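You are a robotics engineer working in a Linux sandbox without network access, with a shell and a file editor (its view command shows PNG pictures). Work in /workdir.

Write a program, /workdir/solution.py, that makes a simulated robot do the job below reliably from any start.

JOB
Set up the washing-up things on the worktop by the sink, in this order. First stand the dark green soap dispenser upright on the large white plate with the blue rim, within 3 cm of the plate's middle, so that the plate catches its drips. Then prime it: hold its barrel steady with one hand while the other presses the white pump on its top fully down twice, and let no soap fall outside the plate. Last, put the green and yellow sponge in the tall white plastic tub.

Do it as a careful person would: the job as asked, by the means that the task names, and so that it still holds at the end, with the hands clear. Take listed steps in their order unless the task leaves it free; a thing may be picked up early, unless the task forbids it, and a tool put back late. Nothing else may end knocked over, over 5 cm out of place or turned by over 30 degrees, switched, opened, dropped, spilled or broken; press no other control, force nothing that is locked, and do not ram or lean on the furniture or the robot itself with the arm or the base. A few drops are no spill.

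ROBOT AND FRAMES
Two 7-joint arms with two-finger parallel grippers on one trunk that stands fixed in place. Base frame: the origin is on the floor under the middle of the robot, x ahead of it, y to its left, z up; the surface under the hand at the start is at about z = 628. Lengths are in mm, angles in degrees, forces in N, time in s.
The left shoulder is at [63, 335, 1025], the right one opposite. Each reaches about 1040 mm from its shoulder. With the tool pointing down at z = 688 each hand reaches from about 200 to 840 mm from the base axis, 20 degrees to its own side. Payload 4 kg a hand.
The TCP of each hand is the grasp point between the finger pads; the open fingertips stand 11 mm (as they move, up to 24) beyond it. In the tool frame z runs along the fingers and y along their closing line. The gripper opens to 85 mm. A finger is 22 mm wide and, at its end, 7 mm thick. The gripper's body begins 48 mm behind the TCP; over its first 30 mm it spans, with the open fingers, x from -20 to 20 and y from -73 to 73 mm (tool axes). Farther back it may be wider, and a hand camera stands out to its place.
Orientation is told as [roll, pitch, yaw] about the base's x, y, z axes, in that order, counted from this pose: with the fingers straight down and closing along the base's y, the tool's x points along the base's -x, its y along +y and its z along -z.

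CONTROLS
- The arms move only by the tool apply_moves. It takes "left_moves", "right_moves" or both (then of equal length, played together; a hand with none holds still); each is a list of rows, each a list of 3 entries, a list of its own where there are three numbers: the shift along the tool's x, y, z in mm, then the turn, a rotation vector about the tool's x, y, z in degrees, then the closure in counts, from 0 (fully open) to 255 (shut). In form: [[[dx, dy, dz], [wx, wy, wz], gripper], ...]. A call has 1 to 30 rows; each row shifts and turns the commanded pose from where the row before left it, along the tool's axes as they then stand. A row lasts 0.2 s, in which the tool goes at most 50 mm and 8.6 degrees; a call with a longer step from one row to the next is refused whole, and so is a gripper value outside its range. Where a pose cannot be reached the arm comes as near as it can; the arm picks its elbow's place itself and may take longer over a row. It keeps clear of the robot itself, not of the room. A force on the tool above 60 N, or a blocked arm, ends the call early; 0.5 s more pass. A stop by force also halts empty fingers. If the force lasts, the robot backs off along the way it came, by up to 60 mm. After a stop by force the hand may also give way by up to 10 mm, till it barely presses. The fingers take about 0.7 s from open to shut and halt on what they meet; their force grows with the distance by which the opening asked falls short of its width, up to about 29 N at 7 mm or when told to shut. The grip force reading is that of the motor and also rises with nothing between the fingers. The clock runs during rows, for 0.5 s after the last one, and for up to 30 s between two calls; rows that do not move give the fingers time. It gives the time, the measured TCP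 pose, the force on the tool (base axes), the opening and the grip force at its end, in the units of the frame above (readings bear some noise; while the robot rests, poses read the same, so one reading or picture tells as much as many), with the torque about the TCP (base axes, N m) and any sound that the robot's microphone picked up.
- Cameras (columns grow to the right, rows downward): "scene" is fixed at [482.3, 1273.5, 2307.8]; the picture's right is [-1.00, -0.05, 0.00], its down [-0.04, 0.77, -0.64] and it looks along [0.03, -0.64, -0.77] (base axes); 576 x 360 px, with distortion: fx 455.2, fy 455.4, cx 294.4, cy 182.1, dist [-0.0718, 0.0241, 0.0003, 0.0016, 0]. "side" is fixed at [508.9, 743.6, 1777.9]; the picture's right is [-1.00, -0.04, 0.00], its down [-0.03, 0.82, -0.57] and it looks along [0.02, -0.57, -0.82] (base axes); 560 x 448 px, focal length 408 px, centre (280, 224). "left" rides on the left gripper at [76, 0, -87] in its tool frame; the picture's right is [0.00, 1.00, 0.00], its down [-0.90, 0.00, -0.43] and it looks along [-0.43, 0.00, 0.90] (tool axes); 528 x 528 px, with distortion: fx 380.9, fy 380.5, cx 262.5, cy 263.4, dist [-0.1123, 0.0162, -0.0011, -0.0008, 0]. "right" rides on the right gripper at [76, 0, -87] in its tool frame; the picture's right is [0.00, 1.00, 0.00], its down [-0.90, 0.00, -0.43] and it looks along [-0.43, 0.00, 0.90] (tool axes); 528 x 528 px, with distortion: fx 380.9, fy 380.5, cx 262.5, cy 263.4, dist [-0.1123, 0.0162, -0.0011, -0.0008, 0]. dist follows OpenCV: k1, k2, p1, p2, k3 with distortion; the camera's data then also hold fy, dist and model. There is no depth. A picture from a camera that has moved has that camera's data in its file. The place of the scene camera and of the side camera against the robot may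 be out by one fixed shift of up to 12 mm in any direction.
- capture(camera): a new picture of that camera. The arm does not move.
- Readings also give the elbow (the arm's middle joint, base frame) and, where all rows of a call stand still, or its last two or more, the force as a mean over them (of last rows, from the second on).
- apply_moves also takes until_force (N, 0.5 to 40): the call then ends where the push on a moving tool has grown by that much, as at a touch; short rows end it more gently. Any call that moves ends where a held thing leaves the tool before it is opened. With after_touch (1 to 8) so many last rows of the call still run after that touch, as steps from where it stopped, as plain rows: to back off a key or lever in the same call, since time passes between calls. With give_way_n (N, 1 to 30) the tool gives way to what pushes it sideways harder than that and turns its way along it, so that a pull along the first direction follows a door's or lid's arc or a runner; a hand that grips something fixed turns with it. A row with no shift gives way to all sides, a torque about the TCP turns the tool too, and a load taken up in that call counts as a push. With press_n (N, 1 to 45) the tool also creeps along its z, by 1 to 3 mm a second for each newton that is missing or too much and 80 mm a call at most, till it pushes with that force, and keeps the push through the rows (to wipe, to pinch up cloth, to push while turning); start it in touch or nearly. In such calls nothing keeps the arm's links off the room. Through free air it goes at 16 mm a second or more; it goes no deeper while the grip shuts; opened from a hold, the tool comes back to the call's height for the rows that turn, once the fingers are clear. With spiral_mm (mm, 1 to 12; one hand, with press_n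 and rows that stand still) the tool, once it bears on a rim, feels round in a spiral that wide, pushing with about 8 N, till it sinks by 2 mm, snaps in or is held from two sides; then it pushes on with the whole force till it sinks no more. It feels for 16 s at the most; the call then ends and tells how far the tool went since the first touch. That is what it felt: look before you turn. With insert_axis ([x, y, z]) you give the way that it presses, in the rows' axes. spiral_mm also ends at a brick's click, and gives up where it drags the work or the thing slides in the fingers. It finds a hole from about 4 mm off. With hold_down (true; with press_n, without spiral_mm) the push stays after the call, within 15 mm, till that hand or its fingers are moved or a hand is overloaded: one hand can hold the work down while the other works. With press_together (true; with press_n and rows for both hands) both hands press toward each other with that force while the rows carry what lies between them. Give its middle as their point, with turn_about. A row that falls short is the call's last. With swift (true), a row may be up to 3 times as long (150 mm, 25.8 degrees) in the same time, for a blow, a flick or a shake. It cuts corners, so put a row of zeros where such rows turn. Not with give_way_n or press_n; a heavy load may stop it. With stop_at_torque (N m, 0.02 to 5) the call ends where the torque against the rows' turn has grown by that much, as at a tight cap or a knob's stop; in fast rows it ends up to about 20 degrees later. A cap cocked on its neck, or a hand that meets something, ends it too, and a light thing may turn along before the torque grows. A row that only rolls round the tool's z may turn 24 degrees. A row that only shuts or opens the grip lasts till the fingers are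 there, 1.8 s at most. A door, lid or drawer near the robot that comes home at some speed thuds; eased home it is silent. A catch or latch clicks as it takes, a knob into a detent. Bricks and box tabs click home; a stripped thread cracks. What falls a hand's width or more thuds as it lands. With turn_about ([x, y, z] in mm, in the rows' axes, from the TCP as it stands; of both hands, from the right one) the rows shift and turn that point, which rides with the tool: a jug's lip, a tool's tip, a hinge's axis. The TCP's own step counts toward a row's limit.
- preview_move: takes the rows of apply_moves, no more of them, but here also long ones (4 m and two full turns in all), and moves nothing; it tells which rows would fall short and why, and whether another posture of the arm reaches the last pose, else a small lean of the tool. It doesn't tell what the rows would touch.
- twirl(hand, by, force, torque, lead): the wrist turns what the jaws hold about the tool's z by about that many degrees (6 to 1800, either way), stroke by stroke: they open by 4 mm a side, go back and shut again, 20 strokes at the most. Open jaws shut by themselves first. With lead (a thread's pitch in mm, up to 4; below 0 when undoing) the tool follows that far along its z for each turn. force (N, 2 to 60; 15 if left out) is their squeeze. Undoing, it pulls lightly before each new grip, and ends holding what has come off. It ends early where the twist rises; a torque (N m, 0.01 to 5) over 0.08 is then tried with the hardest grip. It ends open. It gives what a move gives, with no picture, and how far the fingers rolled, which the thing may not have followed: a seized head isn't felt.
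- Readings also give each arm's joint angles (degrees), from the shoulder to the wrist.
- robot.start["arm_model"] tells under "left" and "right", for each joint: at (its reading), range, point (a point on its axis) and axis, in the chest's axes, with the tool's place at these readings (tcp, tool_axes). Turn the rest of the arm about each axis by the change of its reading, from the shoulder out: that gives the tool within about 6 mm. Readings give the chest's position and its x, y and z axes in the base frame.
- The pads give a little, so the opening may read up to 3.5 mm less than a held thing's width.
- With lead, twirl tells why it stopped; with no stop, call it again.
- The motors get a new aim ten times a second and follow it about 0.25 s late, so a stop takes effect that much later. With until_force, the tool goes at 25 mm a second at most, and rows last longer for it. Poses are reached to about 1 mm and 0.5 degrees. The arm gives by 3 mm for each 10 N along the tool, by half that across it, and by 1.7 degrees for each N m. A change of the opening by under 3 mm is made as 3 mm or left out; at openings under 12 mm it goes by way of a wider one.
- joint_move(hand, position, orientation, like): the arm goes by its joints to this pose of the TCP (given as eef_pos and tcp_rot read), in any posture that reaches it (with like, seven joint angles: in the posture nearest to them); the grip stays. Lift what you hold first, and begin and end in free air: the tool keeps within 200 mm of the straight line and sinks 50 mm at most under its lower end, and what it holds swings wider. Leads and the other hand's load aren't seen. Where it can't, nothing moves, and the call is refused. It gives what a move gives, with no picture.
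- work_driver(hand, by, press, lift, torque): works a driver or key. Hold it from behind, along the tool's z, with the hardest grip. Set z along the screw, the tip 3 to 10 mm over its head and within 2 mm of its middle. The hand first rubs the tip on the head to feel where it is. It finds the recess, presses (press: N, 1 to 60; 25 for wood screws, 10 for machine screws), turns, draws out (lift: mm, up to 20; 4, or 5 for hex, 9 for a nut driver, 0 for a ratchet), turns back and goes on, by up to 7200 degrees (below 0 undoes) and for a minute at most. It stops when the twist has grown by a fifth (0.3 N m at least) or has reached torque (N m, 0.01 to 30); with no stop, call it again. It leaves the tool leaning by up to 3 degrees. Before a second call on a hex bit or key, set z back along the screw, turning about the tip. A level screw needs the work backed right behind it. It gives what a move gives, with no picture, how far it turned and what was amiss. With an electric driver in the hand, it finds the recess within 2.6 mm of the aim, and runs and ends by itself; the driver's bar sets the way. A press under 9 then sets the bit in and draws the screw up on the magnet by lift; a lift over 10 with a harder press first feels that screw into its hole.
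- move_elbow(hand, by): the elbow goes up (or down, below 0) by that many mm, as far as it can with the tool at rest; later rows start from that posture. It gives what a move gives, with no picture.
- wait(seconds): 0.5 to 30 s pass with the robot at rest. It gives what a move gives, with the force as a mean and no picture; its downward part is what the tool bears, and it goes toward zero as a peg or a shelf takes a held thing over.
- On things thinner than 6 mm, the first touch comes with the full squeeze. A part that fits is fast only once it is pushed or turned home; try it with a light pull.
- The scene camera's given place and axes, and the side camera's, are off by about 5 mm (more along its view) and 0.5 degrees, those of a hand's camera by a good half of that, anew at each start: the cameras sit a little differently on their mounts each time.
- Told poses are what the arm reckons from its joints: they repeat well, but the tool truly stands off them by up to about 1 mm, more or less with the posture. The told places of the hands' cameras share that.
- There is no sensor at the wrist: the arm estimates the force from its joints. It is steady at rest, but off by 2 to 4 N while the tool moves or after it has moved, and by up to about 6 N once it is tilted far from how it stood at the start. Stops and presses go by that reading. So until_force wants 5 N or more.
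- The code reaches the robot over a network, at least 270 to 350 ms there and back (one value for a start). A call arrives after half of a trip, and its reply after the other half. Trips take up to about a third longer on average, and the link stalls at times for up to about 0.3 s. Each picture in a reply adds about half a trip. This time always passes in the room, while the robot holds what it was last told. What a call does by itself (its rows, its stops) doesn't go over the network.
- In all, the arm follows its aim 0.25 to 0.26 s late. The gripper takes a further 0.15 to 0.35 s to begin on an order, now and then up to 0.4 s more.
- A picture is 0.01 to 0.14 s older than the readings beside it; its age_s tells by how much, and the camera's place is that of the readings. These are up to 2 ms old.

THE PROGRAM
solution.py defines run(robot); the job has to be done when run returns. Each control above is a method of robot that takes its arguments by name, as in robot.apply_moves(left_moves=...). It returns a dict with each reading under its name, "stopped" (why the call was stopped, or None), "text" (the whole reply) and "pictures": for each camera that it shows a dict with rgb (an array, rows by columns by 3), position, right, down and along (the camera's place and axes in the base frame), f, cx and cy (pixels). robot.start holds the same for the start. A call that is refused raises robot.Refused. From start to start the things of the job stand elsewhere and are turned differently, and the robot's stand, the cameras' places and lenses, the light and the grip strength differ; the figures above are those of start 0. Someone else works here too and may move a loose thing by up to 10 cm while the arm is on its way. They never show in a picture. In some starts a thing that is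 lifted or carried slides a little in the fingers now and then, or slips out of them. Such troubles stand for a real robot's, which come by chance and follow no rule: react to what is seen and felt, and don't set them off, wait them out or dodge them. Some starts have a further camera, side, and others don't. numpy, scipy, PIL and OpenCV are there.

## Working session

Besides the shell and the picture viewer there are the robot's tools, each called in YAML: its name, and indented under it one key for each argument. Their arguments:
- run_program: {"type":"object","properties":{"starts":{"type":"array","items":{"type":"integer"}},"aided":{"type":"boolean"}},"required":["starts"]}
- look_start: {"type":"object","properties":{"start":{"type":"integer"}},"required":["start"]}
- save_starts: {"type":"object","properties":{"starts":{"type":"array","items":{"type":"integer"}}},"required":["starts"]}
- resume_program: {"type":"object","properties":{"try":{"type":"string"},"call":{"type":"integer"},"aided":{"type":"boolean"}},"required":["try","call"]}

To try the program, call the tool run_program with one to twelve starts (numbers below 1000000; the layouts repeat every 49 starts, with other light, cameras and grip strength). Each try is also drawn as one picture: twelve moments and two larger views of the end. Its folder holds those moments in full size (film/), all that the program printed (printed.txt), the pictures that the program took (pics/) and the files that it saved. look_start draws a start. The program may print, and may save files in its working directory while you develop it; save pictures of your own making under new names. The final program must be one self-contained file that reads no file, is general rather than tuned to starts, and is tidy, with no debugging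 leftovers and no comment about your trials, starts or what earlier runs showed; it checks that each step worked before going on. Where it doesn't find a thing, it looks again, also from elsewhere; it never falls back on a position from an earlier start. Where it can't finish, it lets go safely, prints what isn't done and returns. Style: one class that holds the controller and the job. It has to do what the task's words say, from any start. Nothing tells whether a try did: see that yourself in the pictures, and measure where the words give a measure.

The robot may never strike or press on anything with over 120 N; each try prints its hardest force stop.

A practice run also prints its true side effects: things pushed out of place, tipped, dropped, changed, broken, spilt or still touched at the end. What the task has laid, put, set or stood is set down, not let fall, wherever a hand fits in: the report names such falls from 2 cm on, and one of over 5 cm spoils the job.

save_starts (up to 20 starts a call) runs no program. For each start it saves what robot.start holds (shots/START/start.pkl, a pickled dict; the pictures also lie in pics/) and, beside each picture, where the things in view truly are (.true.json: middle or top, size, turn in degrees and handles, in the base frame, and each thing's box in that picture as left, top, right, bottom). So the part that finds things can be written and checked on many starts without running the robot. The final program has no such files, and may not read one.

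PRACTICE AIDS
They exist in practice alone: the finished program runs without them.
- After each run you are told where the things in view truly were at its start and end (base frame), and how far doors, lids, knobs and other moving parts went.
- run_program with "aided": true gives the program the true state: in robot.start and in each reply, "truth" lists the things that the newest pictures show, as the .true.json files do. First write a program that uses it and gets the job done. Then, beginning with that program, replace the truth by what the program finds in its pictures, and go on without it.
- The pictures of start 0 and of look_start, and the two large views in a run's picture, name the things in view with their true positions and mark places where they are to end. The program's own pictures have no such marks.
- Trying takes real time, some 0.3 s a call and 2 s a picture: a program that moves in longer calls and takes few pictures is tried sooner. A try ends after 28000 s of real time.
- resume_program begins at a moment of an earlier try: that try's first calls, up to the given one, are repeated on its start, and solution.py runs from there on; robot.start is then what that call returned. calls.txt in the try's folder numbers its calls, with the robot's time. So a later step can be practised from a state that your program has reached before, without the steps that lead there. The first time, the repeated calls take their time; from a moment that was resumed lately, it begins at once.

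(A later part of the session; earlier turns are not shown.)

run_program:
  starts: [1046,1047,1048,1049,1050,1051,1052,1053,1054,1055,1056,1057]

```text
start 1046: the program ran to its end; ended at 289 s after 135 calls; force stops 0; side effects: none; picture: runs/032_start1046/film.png
truly, at the start (base frame, mm): dish soap dispenser middle [758.0, -238.0, 875.0], turned 35.0 degrees; dinner plate middle [713.0, 300.0, 824.0], turned -159.0 degrees; soap pump middle [763.0, -246.0, 965.0], slid to -0.0 (shut 0.0, open 14.0); sponge middle [307.0, 193.0, 826.0]; white tub middle [755.0, 66.0, 875.0], turned -90.0 degrees; muddy lime middle [370.0, 86.0, 828.0], turned -90.0 degrees; muddy lime middle [420.0, 146.0, 829.0], turned -90.0 degrees; sink tap spout middle [692.0, -612.0, 1154.0], turned to 0.0 degrees (shut 0.0, open 60.0); tall glass middle [650.0, 55.0, 868.0], turned -90.0 degrees
truly, at the end (base frame, mm): dish soap dispenser middle [714.0, 303.0, 879.0], turned 65.0 degrees; dinner plate middle [713.0, 300.0, 824.0], turned -159.0 degrees; soap pump middle [722.0, 300.0, 969.0], slid to -0.0 (shut 0.0, open 14.0); sponge middle [755.0, 65.0, 861.0]; white tub middle [755.0, 66.0, 875.0], turned -90.0 degrees; opened fish sauce bottle cap middle [720.0, 560.0, 1004.0], turned -90.0 degrees; opened fish sauce bottle middle [720.0, 560.0, 910.0], turned -90.0 degrees; tall glass middle [650.0, 55.0, 868.0], turned -90.0 degrees; bag of lemons middle [744.0, -348.0, 1236.0], turned -90.0 degrees; muddy lime middle [420.0, 146.0, 829.0], turned -90.0 degrees; mung bean jar lid middle [710.0, 680.0, 915.0], turned -90.0 degrees; bag of chayote middle [745.0, -170.0, 1234.0], turned -90.0 degrees
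truly, parts that move: soap pump slides from 0 (shut) to 14 (open) mm: -0 at the start, -0 to 14 on the way, -0 at the end; sink tap spout turns from 0 (shut) to 60 (open) degrees: 0 at the start, 0 to 0 on the way, 0 at the end; sink tap lever turns from 0 (shut) to 40 (open) degrees: -0 at the start, -0 to -0 on the way, -0 at the end; top window-side drawer slides from 0 (shut) to 360 (open) mm: -0 at the start, -0 to -0 on the way, -0 at the end
Stroke 1: the pump went down by 13.1 mm, to its stop.
Stroke 2: the pump went down by 13.4 mm, to its stop.
Done: the primed dispenser stands 3 mm from the plate's middle, and the sponge is in the tub.

start 1047: the program ran to its end; ended at 306 s after 140 calls; force stops 0; side effects: none; picture: runs/032_start1047/film.png
truly, at the start (base frame, mm): dish soap dispenser middle [788.0, -271.0, 875.0], turned -7.0 degrees; dinner plate middle [520.0, 211.0, 824.0], turned -90.0 degrees; soap pump middle [787.0, -280.0, 965.0], slid to -0.0 (shut 0.0, open 14.0); sponge middle [297.0, 0.0, 826.0]; white tub middle [757.0, 132.0, 875.0], turned -31.0 degrees; muddy lime middle [420.0, 71.0, 829.0], turned -90.0 degrees; muddy lime middle [370.0, 11.0, 828.0], turned -90.0 degrees; sink tap spout middle [692.0, -662.0, 1154.0], turned to 0.0 degrees (shut 0.0, open 60.0)
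truly, at the end (base frame, mm): dish soap dispenser middle [517.0, 212.0, 879.0], turned 29.0 degrees; dinner plate middle [520.0, 211.0, 824.0], turned -90.0 degrees; soap pump middle [522.0, 203.0, 969.0], slid to -0.0 (shut 0.0, open 14.0); sponge middle [755.0, 131.0, 861.0]; white tub middle [757.0, 132.0, 875.0], turned -31.0 degrees; muddy lime middle [420.0, 71.0, 829.0], turned -90.0 degrees; dish brush middle [350.0, 410.0, 830.0], turned -85.0 degrees; muddy lime middle [370.0, 11.0, 828.0], turned -90.0 degrees; opened fish sauce bottle cap middle [720.0, 510.0, 1004.0], turned -90.0 degrees; tall glass middle [650.0, -20.0, 868.0], turned -90.0 degrees; bag of lemons middle [744.0, -398.0, 1236.0], turned -90.0 degrees; bag of chayote middle [745.0, -220.0, 1234.0], turned -90.0 degrees
truly, parts that move: soap pump slides from 0 (shut) to 14 (open) mm: -0 at the start, -0 to 14 on the way, -0 at the end; sink tap spout turns from 0 (shut) to 60 (open) degrees: 0 at the start, 0 to 0 on the way, 0 at the end; sink tap lever turns from 0 (shut) to 40 (open) degrees: -0 at the start, -0 to -0 on the way, -0 at the end; top window-side drawer slides from 0 (shut) to 360 (open) mm: -0 at the start, -0 to -0 on the way, -0 at the end
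Setback: joint_move was refused: it found no way there; nothing moved.
Stroke 1: the pump went down by 15.0 mm, to its stop.
Stroke 2: the pump went down by 15.1 mm, to its stop.
Done: the primed dispenser stands 3 mm from the plate's middle, and the sponge is in the tub.

start 1048: the program ran to its end; ended at 285 s after 133 calls; force stops 0; side effects: none; picture: runs/032_start1048/film.png
truly, at the start (base frame, mm): dish soap dispenser middle [771.0, -170.0, 875.0], turned -172.0 degrees; dinner plate middle [711.0, 321.0, 824.0], turned 116.0 degrees; soap pump middle [770.0, -161.0, 965.0], slid to -0.0 (shut 0.0, open 14.0); sponge middle [326.0, 269.0, 826.0]; white tub middle [755.0, 57.0, 875.0], turned -90.0 degrees; sink tap spout middle [692.0, -562.0, 1154.0], turned to 0.0 degrees (shut 0.0, open 60.0); muddy lime middle [420.0, 137.0, 829.0], turned -90.0 degrees; muddy lime middle [370.0, 77.0, 828.0], turned -90.0 degrees
truly, at the end (base frame, mm): dish soap dispenser middle [710.0, 321.0, 879.0], turned -155.0 degrees; dinner plate middle [711.0, 321.0, 824.0], turned 116.0 degrees; soap pump middle [706.0, 330.0, 969.0], slid to -0.0 (shut 0.0, open 14.0); sponge middle [754.0, 55.0, 861.0]; white tub middle [755.0, 57.0, 875.0], turned -90.0 degrees; opened fish sauce bottle middle [720.0, 610.0, 910.0], turned -90.0 degrees; tall glass middle [650.0, 46.0, 868.0], turned -90.0 degrees; bag of lemons middle [744.0, -298.0, 1236.0], turned -90.0 degrees; sink tap spout middle [692.0, -562.0, 1154.0], turned to 0.0 degrees (shut 0.0, open 60.0); muddy lime middle [420.0, 137.0, 829.0], turned -90.0 degrees
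truly, parts that move: soap pump slides from 0 (shut) to 14 (open) mm: -0 at the start, -0 to 14 on the way, -0 at the end; sink tap spout turns from 0 (shut) to 60 (open) degrees: 0 at the start, 0 to 0 on the way, 0 at the end; sink tap lever turns from 0 (shut) to 40 (open) degrees: -0 at the start, -0 to -0 on the way, -0 at the end; top window-side drawer slides from 0 (shut) to 360 (open) mm: -0 at the start, -0 to -0 on the way, -0 at the end; left window handle turns from 0 (shut) to 90 (open) degrees: 0 at the start, 0 to 0 on the way, 0 at the end
Stroke 1: the pump went down by 14.0 mm, to its stop.
Stroke 2: the pump went down by 12.9 mm, to its stop.
Done: the primed dispenser stands 3 mm from the plate's middle, and the sponge is in the tub.

start 1049: the program ran to its end; ended at 275 s after 128 calls; force stops 0; side effects: none; picture: runs/032_start1049/film.png
truly, at the start (base frame, mm): dish soap dispenser middle [756.0, -167.0, 875.0], turned 89.0 degrees; dinner plate middle [540.0, 331.0, 824.0], turned 179.0 degrees; soap pump middle [765.0, -167.0, 965.0], slid to -0.0 (shut 0.0, open 14.0); sponge middle [492.0, 156.0, 826.0]; white tub middle [747.0, 298.0, 875.0], turned 88.0 degrees; bag of chayote middle [745.0, -120.0, 1234.0], turned -90.0 degrees; bag of lemons middle [744.0, -298.0, 1236.0], turned -90.0 degrees; muddy lime middle [370.0, 129.0, 828.0], turned -90.0 degrees; muddy lime middle [420.0, 189.0, 829.0], turned -90.0 degrees; tall glass middle [650.0, 98.0, 868.0], turned -90.0 degrees
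truly, at the end (base frame, mm): dish soap dispenser middle [537.0, 333.0, 879.0], turned 107.0 degrees; dinner plate middle [540.0, 331.0, 824.0], turned 179.0 degrees; soap pump middle [546.0, 335.0, 969.0], slid to -0.0 (shut 0.0, open 14.0); sponge middle [744.0, 299.0, 861.0]; white tub middle [747.0, 298.0, 875.0], turned 88.0 degrees; muddy lime middle [420.0, 189.0, 829.0], turned -90.0 degrees; dish brush middle [350.0, 510.0, 830.0], turned -85.0 degrees; opened fish sauce bottle cap middle [720.0, 610.0, 1004.0], turned -90.0 degrees; muddy lime middle [370.0, 129.0, 828.0], turned -90.0 degrees; tall glass middle [650.0, 98.0, 868.0], turned -90.0 degrees; bag of lemons middle [744.0, -298.0, 1236.0], turned -90.0 degrees; sink tap spout middle [692.0, -562.0, 1154.0], turned to 0.0 degrees (shut 0.0, open 60.0); opened fish sauce bottle middle [720.0, 610.0, 910.0], turned -90.0 degrees
truly, parts that move: soap pump slides from 0 (shut) to 14 (open) mm: -0 at the start, -0 to 14 on the way, -0 at the end; sink tap spout turns from 0 (shut) to 60 (open) degrees: 0 at the start, 0 to 0 on the way, 0 at the end; sink tap lever turns from 0 (shut) to 40 (open) degrees: -0 at the start, -0 to -0 on the way, -0 at the end; top window-side drawer slides from 0 (shut) to 360 (open) mm: -0 at the start, -0 to -0 on the way, -0 at the end
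Stroke 1: the pump went down by 14.1 mm, to its stop.
Stroke 2: the pump went down by 14.2 mm, to its stop.
Done: the primed dispenser stands 2 mm from the plate's middle, and the sponge is in the tub.

start 1050: the program ran to its end; ended at 314 s after 143 calls; force stops 0; side effects: none; picture: runs/032_start1050/film.png
truly, at the start (base frame, mm): dish soap dispenser middle [832.0, -96.0, 875.0], turned 151.0 degrees; dinner plate middle [755.0, 411.0, 824.0], turned 160.0 degrees; soap pump middle [837.0, -88.0, 965.0], slid to -0.0 (shut 0.0, open 14.0); sponge middle [486.0, 372.0, 826.0]; white tub middle [805.0, 181.0, 875.0], turned -90.0 degrees; bag of chayote middle [795.0, -70.0, 1234.0], turned -90.0 degrees; bag of lemons middle [794.0, -248.0, 1236.0], turned -90.0 degrees; muddy lime middle [420.0, 201.0, 828.0], turned -90.0 degrees; muddy lime middle [470.0, 261.0, 829.0], turned -90.0 degrees
truly, at the end (base frame, mm): dish soap dispenser middle [757.0, 409.0, 879.0], turned 180.0 degrees; dinner plate middle [755.0, 410.0, 824.0], turned 160.0 degrees; soap pump middle [757.0, 419.0, 969.0], slid to -0.0 (shut 0.0, open 14.0); sponge middle [817.0, 180.0, 861.0]; white tub middle [805.0, 181.0, 875.0], turned -90.0 degrees; opened fish sauce bottle cap middle [770.0, 660.0, 1004.0], turned -90.0 degrees; opened fish sauce bottle middle [770.0, 660.0, 910.0], turned -90.0 degrees; tall glass middle [700.0, 170.0, 868.0], turned -90.0 degrees; muddy lime middle [470.0, 261.0, 829.0], turned -90.0 degrees; sink tap spout middle [742.0, -512.0, 1154.0], turned to 0.0 degrees (shut 0.0, open 60.0)
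truly, parts that move: soap pump slides from 0 (shut) to 14 (open) mm: -0 at the start, -0 to 14 on the way, -0 at the end; sink tap spout turns from 0 (shut) to 60 (open) degrees: 0 at the start, 0 to 0 on the way, 0 at the end; sink tap lever turns from 0 (shut) to 40 (open) degrees: -0 at the start, -0 to -0 on the way, -0 at the end; top window-side drawer slides from 0 (shut) to 360 (open) mm: -0 at the start, -0 to -0 on the way, -0 at the end
Setback: the right hand did not get through (stopped in row 8 (right hand): the arm was blocked; the commanded pose is now the measured one).
Stroke 1: the pump went down by 12.8 mm, to its stop.
Stroke 2: the pump went down by 13.8 mm, to its stop.
Done: the primed dispenser stands 2 mm from the plate's middle, and the sponge is in the tub.

start 1051: the program ran to its end; ended at 278 s after 131 calls; force stops 0; side effects: none; picture: runs/032_start1051/film.png
truly, at the start (base frame, mm): dish soap dispenser middle [839.0, -173.0, 875.0], turned 86.0 degrees; dinner plate middle [656.0, 404.0, 824.0], turned -175.0 degrees; soap pump middle [848.0, -174.0, 965.0], slid to -0.0 (shut 0.0, open 14.0); sponge middle [480.0, 369.0, 826.0]; white tub middle [703.0, -4.0, 875.0], turned -14.0 degrees; muddy lime middle [420.0, 191.0, 828.0], turned -90.0 degrees; muddy lime middle [470.0, 251.0, 829.0], turned -90.0 degrees; sink tap spout middle [742.0, -562.0, 1154.0], turned to 0.0 degrees (shut 0.0, open 60.0)
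truly, at the end (base frame, mm): dish soap dispenser middle [657.0, 405.0, 879.0], turned 125.0 degrees; dinner plate middle [656.0, 404.0, 824.0], turned -175.0 degrees; soap pump middle [665.0, 410.0, 969.0], slid to -0.0 (shut 0.0, open 14.0); sponge middle [703.0, -3.0, 862.0]; white tub middle [703.0, -4.0, 875.0], turned -14.0 degrees; opened fish sauce bottle cap middle [770.0, 610.0, 1004.0], turned -90.0 degrees; opened fish sauce bottle middle [770.0, 610.0, 910.0], turned -90.0 degrees; muddy lime middle [470.0, 251.0, 829.0], turned -90.0 degrees; tall glass middle [700.0, 160.0, 868.0], turned -90.0 degrees; dish brush middle [400.0, 510.0, 830.0], turned -85.0 degrees; muddy lime middle [420.0, 191.0, 828.0], turned -90.0 degrees; mung bean jar lid middle [760.0, 730.0, 915.0], turned -90.0 degrees
truly, parts that move: soap pump slides from 0 (shut) to 14 (open) mm: -0 at the start, -0 to 14 on the way, -0 at the end; sink tap spout turns from 0 (shut) to 60 (open) degrees: 0 at the start, 0 to 0 on the way, 0 at the end; sink tap lever turns from 0 (shut) to 40 (open) degrees: -0 at the start, -0 to -0 on the way, -0 at the end; top window-side drawer slides from 0 (shut) to 360 (open) mm: -0 at the start, -0 to -0 on the way, -0 at the end; tomato ketchup bottle flip lid turns from 0 (shut) to 150 (open) degrees: -0 at the start, -0 to -0 on the way, -0 at the end; left window handle turns from 0 (shut) to 90 (open) degrees: 0 at the start, 0 to 0 on the way, 0 at the end
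Stroke 1: the pump went down by 14.4 mm, to its stop.
Stroke 2: the pump went down by 14.1 mm, to its stop.
Done: the primed dispenser stands 3 mm from the plate's middle, and the sponge is in the tub.

start 1052: the program ran to its end; ended at 320 s after 143 calls; force stops 0; side effects: none; picture: runs/032_start1052/film.png
truly, at the start (base frame, mm): dish soap dispenser middle [753.0, -91.0, 875.0], turned -105.0 degrees; dinner plate middle [530.0, 487.0, 824.0], turned 9.0 degrees; soap pump middle [744.0, -89.0, 965.0], slid to -0.0 (shut 0.0, open 14.0); sponge middle [288.0, 176.0, 826.0]; white tub middle [751.0, 361.0, 875.0], turned -127.0 degrees; sink tap spout middle [692.0, -512.0, 1154.0], turned to 0.0 degrees (shut 0.0, open 60.0); muddy lime middle [370.0, 211.0, 828.0], turned -90.0 degrees; muddy lime middle [420.0, 271.0, 829.0], turned -90.0 degrees; sink tap lever middle [787.0, -514.0, 883.0], turned to -0.0 degrees (shut 0.0, open 40.0); bag of lemons middle [744.0, -248.0, 1236.0], turned -90.0 degrees
truly, at the end (base frame, mm): dish soap dispenser middle [529.0, 483.0, 879.0], turned 165.0 degrees; dinner plate middle [530.0, 487.0, 824.0], turned 9.0 degrees; soap pump middle [531.0, 492.0, 969.0], slid to -0.0 (shut 0.0, open 14.0); sponge middle [754.0, 359.0, 861.0]; white tub middle [751.0, 361.0, 875.0], turned -127.0 degrees; opened fish sauce bottle cap middle [720.0, 660.0, 1004.0], turned -90.0 degrees; dish brush middle [350.0, 560.0, 830.0], turned -85.0 degrees; muddy lime middle [420.0, 271.0, 829.0], turned -90.0 degrees; opened fish sauce bottle middle [720.0, 660.0, 910.0], turned -90.0 degrees; sink tap spout middle [692.0, -512.0, 1154.0], turned to 0.0 degrees (shut 0.0, open 60.0); muddy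 lime middle [370.0, 211.0, 828.0], turned -90.0 degrees; bag of lemons middle [744.0, -248.0, 1236.0], turned -90.0 degrees; tall glass middle [650.0, 180.0, 868.0], turned -90.0 degrees; mung bean jar lid middle [710.0, 780.0, 915.0], turned -90.0 degrees
truly, parts that move: soap pump slides from 0 (shut) to 14 (open) mm: -0 at the start, -0 to 14 on the way, -0 at the end; sink tap spout turns from 0 (shut) to 60 (open) degrees: 0 at the start, 0 to 0 on the way, 0 at the end; sink tap lever turns from 0 (shut) to 40 (open) degrees: -0 at the start, -0 to -0 on the way, -0 at the end; top window-side drawer slides from 0 (shut) to 360 (open) mm: -0 at the start, -0 to -0 on the way, -0 at the end; tomato ketchup bottle flip lid turns from 0 (shut) to 150 (open) degrees: -0 at the start, -0 to -0 on the way, -0 at the end
Stroke 1: the pump went down by 13.7 mm, to its stop.
Stroke 2: the pump went down by 14.3 mm, to its stop.
Done: the primed dispenser stands 3 mm from the plate's middle, and the sponge is in the tub.

start 1053: the program ran to its end; ended at 277 s after 128 calls; force stops 0; side effects: none; picture: runs/032_start1053/film.png
truly, at the start (base frame, mm): dish soap dispenser middle [801.0, -206.0, 875.0], turned 116.0 degrees; dinner plate middle [685.0, 388.0, 824.0], turned -45.0 degrees; soap pump middle [809.0, -202.0, 965.0], slid to -0.0 (shut 0.0, open 14.0); sponge middle [455.0, 273.0, 826.0]; white tub middle [805.0, 69.0, 875.0], turned -90.0 degrees; muddy lime middle [420.0, 89.0, 828.0], turned -90.0 degrees; muddy lime middle [470.0, 149.0, 829.0], turned -90.0 degrees
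truly, at the end (base frame, mm): dish soap dispenser middle [684.0, 391.0, 879.0], turned 167.0 degrees; dinner plate middle [685.0, 388.0, 824.0], turned -45.0 degrees; soap pump middle [686.0, 400.0, 969.0], slid to -0.0 (shut 0.0, open 14.0); sponge middle [815.0, 66.0, 861.0]; white tub middle [805.0, 69.0, 875.0], turned -90.0 degrees; tall glass middle [700.0, 58.0, 868.0], turned -90.0 degrees; bag of chayote middle [795.0, -120.0, 1234.0], turned -90.0 degrees; muddy lime middle [420.0, 89.0, 828.0], turned -90.0 degrees; opened fish sauce bottle cap middle [770.0, 610.0, 1004.0], turned -90.0 degrees; muddy lime middle [470.0, 149.0, 829.0], turned -90.0 degrees; bag of lemons middle [794.0, -298.0, 1236.0], turned -90.0 degrees; opened fish sauce bottle middle [770.0, 610.0, 910.0], turned -90.0 degrees; dish brush middle [400.0, 510.0, 830.0], turned -85.0 degrees; rice bowl middle [815.0, -332.0, 842.0], turned -90.0 degrees; rice bowl middle [490.0, -222.0, 656.0], turned -90.0 degrees; noodle bowl middle [660.0, -243.0, 668.0], turned -90.0 degrees
truly, parts that move: soap pump slides from 0 (shut) to 14 (open) mm: -0 at the start, -0 to 14 on the way, -0 at the end; sink tap spout turns from 0 (shut) to 60 (open) degrees: 0 at the start, 0 to 0 on the way, 0 at the end; sink tap lever turns from 0 (shut) to 40 (open) degrees: -0 at the start, -0 to -0 on the way, -0 at the end; top window-side drawer slides from 0 (shut) to 360 (open) mm: -0 at the start, -0 to -0 on the way, -0 at the end
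Stroke 1: the pump went down by 13.9 mm, to its stop.
Stroke 2: the pump went down by 13.3 mm, to its stop.
Done: the primed dispenser stands 4 mm from the plate's middle, and the sponge is in the tub.

start 1054: the program ran to its end; ended at 298 s after 133 calls; force stops 0; side effects: none; picture: runs/032_start1054/film.png
truly, at the start (base frame, mm): dish soap dispenser middle [765.0, -136.0, 875.0], turned 167.0 degrees; dinner plate middle [524.0, 444.0, 824.0], turned -180.0 degrees; soap pump middle [767.0, -127.0, 965.0], slid to -0.0 (shut 0.0, open 14.0); sponge middle [302.0, 281.0, 826.0]; white tub middle [702.0, 28.0, 875.0], turned 169.0 degrees; muddy lime middle [370.0, 174.0, 828.0], turned -90.0 degrees; sink tap spout middle [692.0, -562.0, 1154.0], turned to 0.0 degrees (shut 0.0, open 60.0); muddy lime middle [420.0, 234.0, 829.0], turned -90.0 degrees
truly, at the end (base frame, mm): dish soap dispenser middle [527.0, 443.0, 879.0], turned -160.0 degrees; dinner plate middle [524.0, 444.0, 824.0], turned -180.0 degrees; soap pump middle [524.0, 451.0, 969.0], slid to -0.0 (shut 0.0, open 14.0); sponge middle [706.0, 25.0, 861.0]; white tub middle [702.0, 28.0, 875.0], turned 169.0 degrees; opened fish sauce bottle cap middle [720.0, 610.0, 1004.0], turned -90.0 degrees; dish brush middle [350.0, 510.0, 830.0], turned -85.0 degrees; muddy lime middle [420.0, 234.0, 829.0], turned -90.0 degrees; opened fish sauce bottle middle [720.0, 610.0, 910.0], turned -90.0 degrees; bag of lemons middle [744.0, -298.0, 1236.0], turned -90.0 degrees; muddy lime middle [370.0, 174.0, 828.0], turned -90.0 degrees; sink tap spout middle [692.0, -562.0, 1154.0], turned to 0.0 degrees (shut 0.0, open 60.0); tall glass middle [650.0, 143.0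, 868.0], turned -90.0 degrees; mung bean jar lid middle [710.0, 730.0, 915.0], turned -90.0 degrees
truly, parts that move: soap pump slides from 0 (shut) to 14 (open) mm: -0 at the start, -0 to 14 on the way, -0 at the end; sink tap spout turns from 0 (shut) to 60 (open) degrees: 0 at the start, 0 to 0 on the way, 0 at the end; sink tap lever turns from 0 (shut) to 40 (open) degrees: -0 at the start, -0 to -0 on the way, -0 at the end; tomato ketchup bottle flip lid turns from 0 (shut) to 150 (open) degrees: -0 at the start, -0 to -0 on the way, -0 at the end; top window-side drawer slides from 0 (shut) to 360 (open) mm: -0 at the start, -0 to -0 on the way, -0 at the end
Stroke 1: the pump went down by 13.7 mm, to its stop.
Stroke 2: the pump went down by 14.0 mm, to its stop.
Done: the primed dispenser stands 2 mm from the plate's middle, and the sponge is in the tub.

start 1055: the program ran to its end; ended at 440 s after 193 calls; force stops 0; side effects: muddy lime was pushed out of place; muddy lime was pushed out of place; picture: runs/032_start1055/film.png
truly, at the start (base frame, mm): dish soap dispenser middle [771.0, -149.0, 875.0], turned -114.0 degrees; dinner plate middle [528.0, 401.0, 824.0], turned -80.0 degrees; soap pump middle [762.0, -145.0, 965.0], slid to -0.0 (shut 0.0, open 14.0); sponge middle [291.0, 323.0, 826.0]; white tub middle [675.0, 150.0, 875.0], turned 178.0 degrees; sink tap spout middle [692.0, -512.0, 1154.0], turned to 0.0 degrees (shut 0.0, open 60.0); muddy lime middle [382.0, 110.0, 829.0], turned -90.0 degrees; muddy lime middle [332.0, 50.0, 828.0], turned -90.0 degrees; tall glass middle [612.0, 19.0, 868.0], turned -90.0 degrees
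truly, at the end (base frame, mm): dish soap dispenser middle [525.0, 401.0, 879.0], turned -147.0 degrees; dinner plate middle [528.0, 401.0, 824.0], turned -80.0 degrees; soap pump middle [520.0, 409.0, 969.0], slid to -0.0 (shut 0.0, open 14.0); sponge middle [673.0, 151.0, 861.0]; white tub middle [675.0, 150.0, 875.0], turned 178.0 degrees; muddy lime middle [382.0, 252.0, 828.0], turned 6.0 degrees; dish brush middle [350.0, 560.0, 830.0], turned -85.0 degrees; opened fish sauce bottle cap middle [720.0, 660.0, 1004.0], turned -90.0 degrees; sink tap spout middle [692.0, -512.0, 1154.0], turned to 0.0 degrees (shut 0.0, open 60.0); bag of lemons middle [744.0, -248.0, 1236.0], turned -90.0 degrees; opened fish sauce bottle middle [720.0, 660.0, 910.0], turned -90.0 degrees
truly, parts that move: soap pump slides from 0 (shut) to 14 (open) mm: -0 at the start, -0 to 14 on the way, -0 at the end; sink tap spout turns from 0 (shut) to 60 (open) degrees: 0 at the start, 0 to 0 on the way, 0 at the end; sink tap lever turns from 0 (shut) to 40 (open) degrees: -0 at the start, -0 to -0 on the way, -0 at the end; top window-side drawer slides from 0 (shut) to 360 (open) mm: -0 at the start, -0 to -0 on the way, -0 at the end
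Setback: the dispenser has slid in the fingers and needs a new grip.
Setback: the right hand did not get through (stopped in row 5 (right hand): the held thing left the tool; the commanded pose is now the measured one).
Setback: the dispenser has fallen over.
Stroke 1: the pump went down by 14.5 mm, to its stop.
Stroke 2: the pump went down by 14.3 mm, to its stop.
Done: the primed dispenser stands 3 mm from the plate's middle, and the sponge is in the tub.

start 1056: the program ran to its end; ended at 280 s after 133 calls; force stops 0; side effects: none; picture: runs/032_start1056/film.png
truly, at the start (base frame, mm): dish soap dispenser middle [777.0, -257.0, 875.0], turned 119.0 degrees; dinner plate middle [614.0, 284.0, 824.0], turned -133.0 degrees; soap pump middle [785.0, -253.0, 965.0], slid to -0.0 (shut 0.0, open 14.0); sponge middle [522.0, 43.0, 826.0]; white tub middle [755.0, -5.0, 875.0], turned -90.0 degrees; muddy lime middle [420.0, 75.0, 829.0], turned -90.0 degrees; muddy lime middle [370.0, 15.0, 828.0], turned -90.0 degrees; bag of chayote middle [745.0, -170.0, 1234.0], turned -90.0 degrees; bag of lemons middle [744.0, -348.0, 1236.0], turned -90.0 degrees; tall glass middle [650.0, -16.0, 868.0], turned -90.0 degrees; dish brush middle [350.0, 460.0, 830.0], turned -85.0 degrees
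truly, at the end (base frame, mm): dish soap dispenser middle [614.0, 284.0, 879.0], turned 169.0 degrees; dinner plate middle [614.0, 284.0, 824.0], turned -133.0 degrees; soap pump middle [616.0, 293.0, 969.0], slid to -0.0 (shut 0.0, open 14.0); sponge middle [758.0, -9.0, 861.0]; white tub middle [755.0, -5.0, 875.0], turned -90.0 degrees; opened fish sauce bottle cap middle [720.0, 560.0, 1004.0], turned -90.0 degrees; opened fish sauce bottle middle [720.0, 560.0, 910.0], turned -90.0 degrees; dish brush middle [350.0, 460.0, 830.0], turned -85.0 degrees; muddy lime middle [420.0, 75.0, 829.0], turned -90.0 degrees; bag of lemons middle [744.0, -348.0, 1236.0], turned -90.0 degrees; tall glass middle [650.0, -16.0, 868.0], turned -90.0 degrees; bag of chayote middle [745.0, -170.0, 1234.0], turned -90.0 degrees
truly, parts that move: soap pump slides from 0 (shut) to 14 (open) mm: -0 at the start, -0 to 14 on the way, -0 at the end; sink tap spout turns from 0 (shut) to 60 (open) degrees: 0 at the start, 0 to 0 on the way, 0 at the end; sink tap lever turns from 0 (shut) to 40 (open) degrees: -0 at the start, -0 to -0 on the way, -0 at the end; top window-side drawer slides from 0 (shut) to 360 (open) mm: -0 at the start, -0 to -0 on the way, -0 at the end
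Stroke 1: the pump went down by 14.5 mm, to its stop.
Stroke 2: the pump went down by 14.6 mm, to its stop.
Done: the primed dispenser stands 1 mm from the plate's middle, and the sponge is in the tub.

start 1057: the program ran to its end; ended at 357 s after 159 calls; force stops 0; side effects: none; picture: runs/032_start1057/film.png
truly, at the start (base frame, mm): dish soap dispenser middle [780.0, -175.0, 875.0], turned 144.0 degrees; dinner plate middle [521.0, 242.0, 824.0], turned 85.0 degrees; soap pump middle [786.0, -168.0, 965.0], slid to -0.0 (shut 0.0, open 14.0); sponge middle [351.0, 115.0, 826.0]; white tub middle [728.0, 182.0, 875.0], turned 68.0 degrees; bag of chayote middle [745.0, -120.0, 1234.0], turned -90.0 degrees; muddy lime middle [370.0, -29.0, 828.0], turned -90.0 degrees; muddy lime middle [420.0, 31.0, 829.0], turned -90.0 degrees; bag of lemons middle [744.0, -298.0, 1236.0], turned -90.0 degrees
truly, at the end (base frame, mm): dish soap dispenser middle [517.0, 243.0, 879.0], turned 176.0 degrees; dinner plate middle [521.0, 242.0, 824.0], turned 85.0 degrees; soap pump middle [518.0, 252.0, 969.0], slid to -0.0 (shut 0.0, open 14.0); sponge middle [730.0, 183.0, 862.0]; white tub middle [728.0, 182.0, 875.0], turned 68.0 degrees; muddy lime middle [420.0, 31.0, 829.0], turned -90.0 degrees; dish brush middle [350.0, 510.0, 830.0], turned -85.0 degrees; bag of lemons middle [744.0, -298.0, 1236.0], turned -90.0 degrees; sink tap spout middle [692.0, -562.0, 1154.0], turned to 0.0 degrees (shut 0.0, open 60.0); muddy lime middle [370.0, -29.0, 828.0], turned -90.0 degrees
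truly, parts that move: soap pump slides from 0 (shut) to 14 (open) mm: -0 at the start, -0 to 14 on the way, -0 at the end; sink tap spout turns from 0 (shut) to 60 (open) degrees: 0 at the start, 0 to 0 on the way, 0 at the end; sink tap lever turns from 0 (shut) to 40 (open) degrees: -0 at the start, -0 to -0 on the way, -0 at the end; top window-side drawer slides from 0 (shut) to 360 (open) mm: -0 at the start, -0 to -0 on the way, -0 at the end
Setback: the right hand did not get through (stopped in row 5 (right hand): the held thing left the tool; the commanded pose is now the measured one).
Stroke 1: the pump went down by 14.0 mm, to its stop.
Stroke 2: the pump went down by 13.3 mm, to its stop.
Done: the primed dispenser stands 4 mm from the plate's middle, and the sponge is in the tub.
```

View /workdir/runs/032_start1055/film.png

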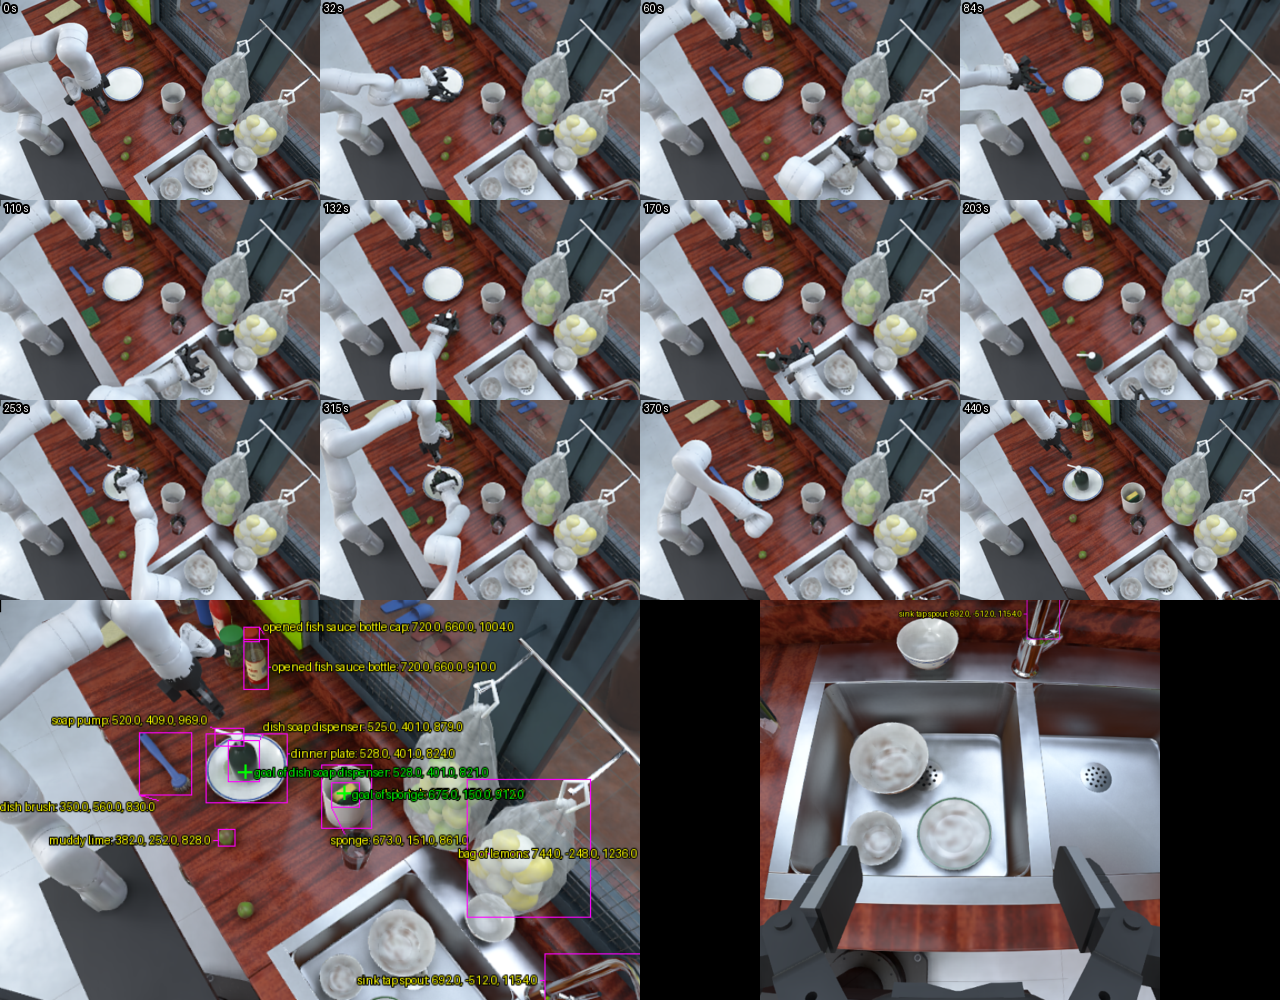

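```bash
cd /workdir && sed -n 10,75p runs/032_start1055/calls.txt | paste - - - ; ls runs/032_start1055/pics | grep png | head -40 | paste - - - - -; sed -n '/def lift_dispenser/,/def fallen/p' src/50_job.py; cat src/30_move.py
```

```text
10 31.9 s joint_move	11 35.5 s joint_move	12 39.0 s joint_move
13 39.4 s capture	14 43.1 s joint_move	15 43.5 s capture
16 52.0 s joint_move	17 55.0 s joint_move	18 55.5 s capture
19 60.3 s joint_move	20 60.7 s capture	21 63.7 s apply_moves
22 65.9 s apply_moves	23 68.1 s apply_moves	24 68.5 s capture
25 70.7 s apply_moves	26 72.1 s apply_moves	27 73.3 s apply_moves
28 74.9 s apply_moves	29 77.3 s apply_moves	30 80.3 s joint_move
31 84.2 s joint_move	32 87.0 s joint_move	33 89.3 s joint_move
34 92.3 s joint_move	35 92.8 s capture	36 97.1 s joint_move
37 100.8 s joint_move	38 101.3 s capture	39 103.2 s joint_move
40 103.6 s capture	41 108.3 s joint_move	42 110.0 s joint_move
43 112.3 s joint_move	44 112.7 s capture	45 115.6 s apply_moves
46 117.9 s apply_moves	47 120.1 s apply_moves	48 120.5 s capture
49 125.2 s apply_moves	50 127.3 s apply_moves	51 129.4 s apply_moves
52 131.9 s apply_moves	53 133.0 s apply_moves	54 134.9 s apply_moves
55 137.4 s apply_moves	56 140.5 s joint_move	57 144.0 s joint_move
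58 147.6 s joint_move	59 150.1 s joint_move	60 153.1 s joint_move
61 153.6 s capture	62 157.7 s joint_move	63 161.2 s joint_move
64 164.8 s joint_move	65 165.1 s capture	66 168.7 s apply_moves
67 169.7 s apply_moves	68 172.8 s joint_move	69 176.5 s joint_move
70 180.1 s joint_move	71 183.6 s joint_move	72 186.9 s joint_move
73 187.2 s capture	74 191.6 s joint_move	75 192.0 s capture
000_left.png	000_right.png	000_scene.png	000_side.png	005_left.png
008_left.png	012_left.png	018_right.png	020_right.png	024_left.png
027_right.png	032_right.png	047_left.png	051_right.png	054_left.png
059_right.png	064_right.png	081_left.png	086_right.png	096_left.png
099_left.png	104_right.png	106_left.png	108_right.png	113_right.png
119_left.png	120_right.png	125_left.png	129_left.png	131_left.png
137_right.png	177_left.png	183_left.png	186_left.png	189_left.png
194_left.png	198_left.png	206_left.png	209_left.png	211_left.png
    def lift_dispenser(self):
        """Lifts the dispenser, drawing it out from under the lip of the window sill if need be."""
        rest = self.pose("right")
        rest[0] -= max(self.things["dispenser"]["place"][0] + BARREL[1][0] + 6 - self.corner[0] - SILL, 0)
        self.held["right"]["rest"] = rest
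        self.slide("right", self.shifted(rest, up=4), self.shifted(rest, up=16), pace=4)

    def lower_onto_plate(self, grip):
        """Brings the held dispenser to the plate's middle, unless it slides or the plate moves meanwhile. Tells which.

        The arm cannot hover at the end of its reach, so to a far plate it comes down the plate's slope.
        """
        to_go = np.linalg.norm(self.pose("right")[:2] - self.things["plate"]["place"][:2])
        if not self.check_hold("right") and to_go > PLATE_RADIUS + 100:
            raise Setback("the dispenser has slid in the fingers and needs a new grip")
        plan = self.grip_over_plate((grip[0], self.hang("right"), 0))
        rest = self.cheapest([plan], "the plate is out of the right hand's reach")[2][1]
        back, hover = self.overreach("right", rest), PLATE_HEIGHT - PLATE_FLOOR + 22
        ramp = [self.shifted(rest, -back, 0, hover)]
        if back:
            ramp += [self.shifted(rest, -back, 0, min(10 + back / 3, hover)), self.shifted(rest, up=7)]
        if not self.carry("right", ramp[0], heed=True) or not self.still_there("plate", "left"):
            return False
        self.check_hold("right")
        if back:
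            rise = WORKTOP + PLATE_FLOOR + self.hang("right") - rest[2]
            self.slide("right", *self.shifted(ramp[1:], up=rise), pace=5)
        self.set_down("right", WORKTOP + PLATE_FLOOR)
        if not self.still_there("plate", "left"):
            self.slide("right", *ramp[::-1], pace=5)
            return False
        return True

    def fallen(self):
    # ------------------------------------------------------------------ planning and moving

    def choose(self, hand, corners, shape, room, cost, wanted, least, after=None):
        """The best of candidate paths (a stack of lists of poses) for a hand whose shape is given as balls.

        Gives its cost, the posture to begin it in and its poses. The cost is infinite if the arm can follow
        no path that has the least clearance. The paths that suit the hand best are tried first.
        """
        paths = self.spread(corners, 4)
        shoulder, wrist = self.arms[hand]["point"][[1, 5]]
        span = np.linalg.norm(paths[..., :3] - 309.5 * self.axes(paths)[..., 2] - shoulder, axis=-1)
        cost = cost + 0.5 * np.maximum(span.max(-1) - 690, 0)
        near = (span.max(-1) < np.linalg.norm(wrist - shoulder) - 2) & (span.min(-1) > 255) & (cost < np.inf)
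        corners, paths, cost = corners[near], paths[near], cost[near]
        best = np.inf, None, None
        if near.any():
            balls = self.placed(shape, paths[..., :3], self.axes(paths))
            clear = self.clearance(balls, room).min(-1)
            cost = cost + 10 * np.maximum(wanted - clear, 0) ** 1.3 + 4 * self.bag_push(balls).max(-1)
            order = [index for index in np.argsort(cost) if clear[index] >= least][:400]
            for batch in (order[first:first + 50] for first in range(0, len(order), 50)):
                if cost[batch[0]] + 30 < best[0]:
                    postures, strain = self.strain(hand, corners[batch], room, after)
                    best = min(best, *zip(cost[batch] + strain, postures, corners[batch]), key=lambda plan: plan[0])
        return best

    def strain(self, hand, corners, room, after):
        """For each path, the best posture to begin it in and how awkward that is for the arm.

        A hand that holds something has to get there in one sweep from where it is, or from after: a pose and a posture.
        """
        after = (self.pose(hand), self.joints(hand)) if hand in self.held else after
        swivel, flipped = np.zeros((2, 1)) if after else self.choices((-25, 0, 25, 50), (0, 1))
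        first = np.repeat(corners[:, :1], len(swivel), 1)
        if after:
            lead = self.spread(np.stack(np.broadcast_arrays(after[0], first), -2), 16)
            begin = self.follow(hand, np.tile(after[1], (len(first), 1, 1)), lead)[0][..., -1, :]
        else:
            begin = self.posture(hand, first, swivel, flipped > 0)
        steps = max(4, int(np.abs(np.diff(corners[..., 3:], axis=1)).max(initial=0) / 12))
        postures, faults = self.follow(hand, begin, self.spread(corners, steps)[:, None])
        clear = self.clearance(self.arm_balls(hand, postures), room).min(-1)
        strain = (2 * np.maximum(20 - self.slack(hand, postures).min(-1), 0) + 0.1 * np.abs(swivel) + 15 * flipped
                  + 0.1 * np.abs(postures[..., 0, [2, 4]]).sum(-1) + 2 * np.maximum(40 - clear, 0)
                  + 0.5 * np.abs(np.diff(postures, axis=-2)).max((-1, -2), initial=0))
        strain[(faults.max(-1) > 0) | (clear < 8)] = np.inf
        return postures[np.arange(len(corners)), strain.argmin(1), 0], strain.min(1)

    @staticmethod
    def cheapest(plans, complaint):
        """The best of plans that each begin with their cost."""
        best = min(plans, key=lambda plan: plan[0], default=(np.inf,))
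        if best[0] == np.inf:
            raise Setback(complaint)
        return best

    def route(self, start, goal, scatter, judge):
        """The cheapest way found from start to goal, straight or by two corners.

        judge takes a stack of densely sampled ways and gives their costs and their faults.
        """
        straight = self.spread(np.array([start, goal]), 3)
        cost, fault = judge(self.spread(straight[None], 9))
        best, lowest, faulty = straight[[0, -1]], cost[0] + 200 * fault[0], fault[0]
        if lowest < 5:
            return best
        for attempt in range(4):
            middle, width = straight[1:3], np.array([scatter, scatter]) * (1 + attempt / 2)
            for _ in range(9):
                ways = np.repeat(straight[None], 70, 0)
                ways[:, 1:3] = middle + width * self.random.normal(size=(70, *width.shape))
                cost, fault = judge(self.spread(ways, 9))
                lengths = np.linalg.norm(np.diff(ways, axis=1) / np.maximum(scatter, 1), axis=-1).sum(1)
                cost = cost + 200 * fault + 5 * lengths - 5 * np.linalg.norm((goal - start) / np.maximum(scatter, 1))
                order = np.argsort(cost)
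                if cost[order[0]] < lowest:
                    best, lowest, faulty = ways[order[0]], cost[order[0]], fault[order[0]]
                middle, width = ways[order[:8], 1:3].mean(0), 0.4 * width + 0.6 * ways[order[:8], 1:3].std(0)
            if not faulty:
                return best
        raise Setback("no clear way for the arm")

    @staticmethod
    def crowding(clear, wanted):
        """Cost and fault of ways, from the clearance along them. A way's ends excuse what is next to them."""
        index = np.arange(clear.shape[-1])
        owed = np.minimum(clear[:, :1] + 3 * index, clear[:, -1:] + 3 * index[::-1]) - 2
        return (0.3 * np.maximum(np.minimum(owed, wanted) - clear, 0).sum(-1),
                np.maximum(np.minimum(owed, 0.3 * wanted) - clear, 0).sum(-1))

    def call(self, control, **arguments):
        """Works one of the robot's controls, keeps track of what the hands hold and tells why it was stopped."""
        try:
            self.state = getattr(self.robot, control)(**arguments)
        except self.robot.Refused as refusal:
            raise Setback(f"{control} was refused: {refusal}") from None
        for hand, hold in self.held.items():
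            self.things[hold["name"]] = self.in_hand(hand, hold["slip"])
        return self.state["stopped"]

    def travel(self, hand, goal):
        """Takes an empty hand through free air into a posture."""
        room, start = self.obstacles(hand), self.joints(hand)
        if np.abs(goal - start).max() < 1:
            return

        def judge(ways):
            cost, fault = self.crowding(self.clearance(self.body(hand, ways), room), 45)
            return cost, fault + np.maximum(-self.slack(hand, ways)[:, 1:], 0).sum(-1)

        way = self.route(start, goal, np.array([15, 15, 15, 15, 20, 20, 25.0]), judge)
        for leg in zip(way, way[1:]):
            for joints in self.spread(np.array(leg), int(np.abs(leg[1] - leg[0]).max() / 70) + 1)[1:]:
                place, axes = self.forward(self.arms[hand], joints)[:2]
                angles = Rotation.from_matrix(axes @ np.diag([-1.0, 1, -1])).as_euler("xyz", degrees=True)
                stopped = self.call("joint_move", hand=hand, position=place.tolist(), orientation=angles.tolist(),
                                    like=joints.tolist())
                if stopped or np.linalg.norm(self.tool(hand)[0] - place) > 8:
                    raise Setback(f"the {hand} arm did not get through ({stopped})")

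    def go_to(self, hand, poses, cost):
        """Takes an empty hand to the best of the poses that it can reach with room to spare."""
        plan = self.choose(hand, poses[:, None], self.hand_with_load(hand), self.obstacles(hand), cost, 30, 10)
        self.travel(hand, self.cheapest([plan], f"no free place for the {hand} hand")[1])

    def park(self, hand):
        """Takes an empty hand out of the other one's way."""
        aside, rise = self.choices((0, -60, 60), (0, 50))
        home = np.array([330, self.arms[hand]["point"][1, 1], WORKTOP + 320, 0, 45])
        self.go_to(hand, self.shifted(np.tile(home, (len(rise), 1)), 0, aside, rise), np.abs(aside) + rise)

    def counts(self, hand):
        return int(np.clip(round(np.interp(self.asked_gap[hand], (0, 24.8, 52, OPEN), (255, 180, 100, 0))), 0, 255))

    def rows(self, hand, path):
        """The rows that take a tool from where it is through poses."""
        (place, axes), rows = self.tool(hand), []
        for pose, turned in zip(path, self.axes(path)):
            turn = Rotation.from_matrix(axes.T @ turned).as_rotvec(degrees=True)
            rows.append([((pose[:3] - place) @ axes).tolist(), turn.tolist(), self.counts(hand)])
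            place, axes = pose[:3], turned
        return {f"{hand}_moves": rows}

    def slide(self, hand, *corners, pace=20.0, heed=False, **options):
        """Moves a tool in straight legs, pace mm a row. Tells whether that ended early: at an until_force touch or,
        with heed, because the fingers' opening shows that what they hold has shifted.

        A stretched arm lags, so it is given time to catch up, and what is then left of the way is asked for once more.
        """
        way = np.array([self.pose(hand), *corners])
        way[1:, 3] += 360 * np.round((way[0, 3] - way[1, 3]) / 360)
        path = []
        for leg in zip(way, way[1:]):
            change = leg[1] - leg[0]
            steps = int(max(np.linalg.norm(change[:3]) / pace, np.abs(change[3:]).sum() / 4)) + 1
            path.extend(self.spread(np.array(leg), steps)[1:])
        for part in [*np.array_split(path, np.ceil(len(path) / (6 if heed else 15))), way[-1:]]:
            stopped = self.call("apply_moves", **self.rows(hand, part), **options)
            if stopped and "as much as was asked" in stopped:
                return True
            if not stopped and np.linalg.norm(self.tool(hand)[0] - part[-1, :3]) > 4:
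                self.call("wait", seconds=2)
            place, axes = self.tool(hand)
            miss = np.linalg.norm(place - part[-1, :3])
            if stopped or miss > 22 or np.trace(axes.T @ self.axes(part[-1])) < 2.99:
                raise Setback(f"the {hand} hand did not get through ({stopped or 'it fell short'})")
            if heed and self.has_shifted(hand):
                return True
            if miss < 3 and np.allclose(part[-1], way[-1]):
                break
        return False

    def nudge(self, hand, rise, pace):
        """Moves a tool's aim up or down, whatever holds the tool back."""
        steps = int(np.ceil(abs(rise) / pace))
        row = [(self.tool(hand)[1][2] * rise / steps).tolist(), [0, 0, 0], self.counts(hand)]
        stopped = self.call("apply_moves", **{f"{hand}_moves": [row] * steps})
        if stopped:
            raise Setback(f"the {hand} hand was stopped ({stopped})")

    def set_gap(self, hand, gap):
        """Drives the fingers to an opening and gives the opening that they stop at."""
        self.asked_gap[hand] = gap
        self.call("apply_moves", **{f"{hand}_moves": [[[0, 0, 0], [0, 0, 0], self.counts(hand)]]})
        return self.gap(hand)

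    def rate_ways(self, hand, ways):
        """For ways that begin where the hand is: the clearance from the room and from the bags, and their faults."""
        room = self.obstacles(hand, without=["bags"])
        postures, faults = self.follow(hand, np.tile(self.joints(hand), (len(ways), 1)), ways)
        balls = np.concatenate([self.placed(self.hand_with_load(hand), ways[..., :3], self.axes(ways)),
                                self.arm_balls(hand, postures)], -2)
        return self.clearance(balls, room), self.clearance(balls, {"posts": self.bags}), faults[:, 1:].sum(-1)

    def overreach(self, hand, pose):
        """How far poses lie beyond the reach of a loaded arm."""
        return np.maximum(np.linalg.norm(pose[..., :2] - self.arms[hand]["point"][1, :2], axis=-1) - LOADED_REACH, 0)

    def carry(self, hand, goal, heed=False):
        """Takes a held thing to a pose, low and over the worktop rather than the basin. Tells whether it got there."""
        start, basin = self.pose(hand), self.corner + np.array(BASIN)

        def judge(ways):
            clear, spare, faults = self.rate_ways(hand, ways)
            cost, fault = np.add(self.crowding(clear, 22), self.crowding(spare, 30))
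            steps = np.linalg.norm(np.diff(ways[..., :3], axis=1), axis=-1)
            exposed = np.all((ways[..., :2] > basin[0]) & (ways[..., :2] < basin[1]), -1)
            exposed |= ways[..., 0] < self.corner[0] + 30
            high = np.maximum(ways[..., 2] - max(start[2], goal[2]), 0)
            cost += self.overreach(hand, ways).sum(-1)
            return cost + (steps * (0.06 * exposed + 0.001 * high)[:, 1:]).sum(-1), fault + faults

        way = self.route(start, goal, np.array([70, 70, 25, 20, 4.0]), judge)
        return not self.slide(hand, *way, pace=25, heed=heed)

    def back_off(self, hand):
        """Draws an empty hand straight out of wherever it is."""
        ahead, aside, up = self.choices((0, -40, -80), (-30, 0, 30), (0, 25, 70, 120))
        start = np.tile(self.pose(hand), (len(up), 1))
        ways = self.spread(np.stack([start, self.shifted(start, ahead, aside, up)], 1), 12)
        clear, spare, faults = self.rate_ways(hand, ways)
        if clear[0, 0] < 20 or spare[0, 0] < 8:
            cost = 10 * np.maximum(clear[:, 0] - clear.min(1), 0) + 100 * faults
            cost -= np.minimum(clear[:, -1], 30) + np.minimum(spare[:, -1], 8)
            self.slide(hand, ways[np.argmin(cost + 0.05 * np.abs(aside) + 0.02 * (up - ahead)), -1], pace=12)
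```

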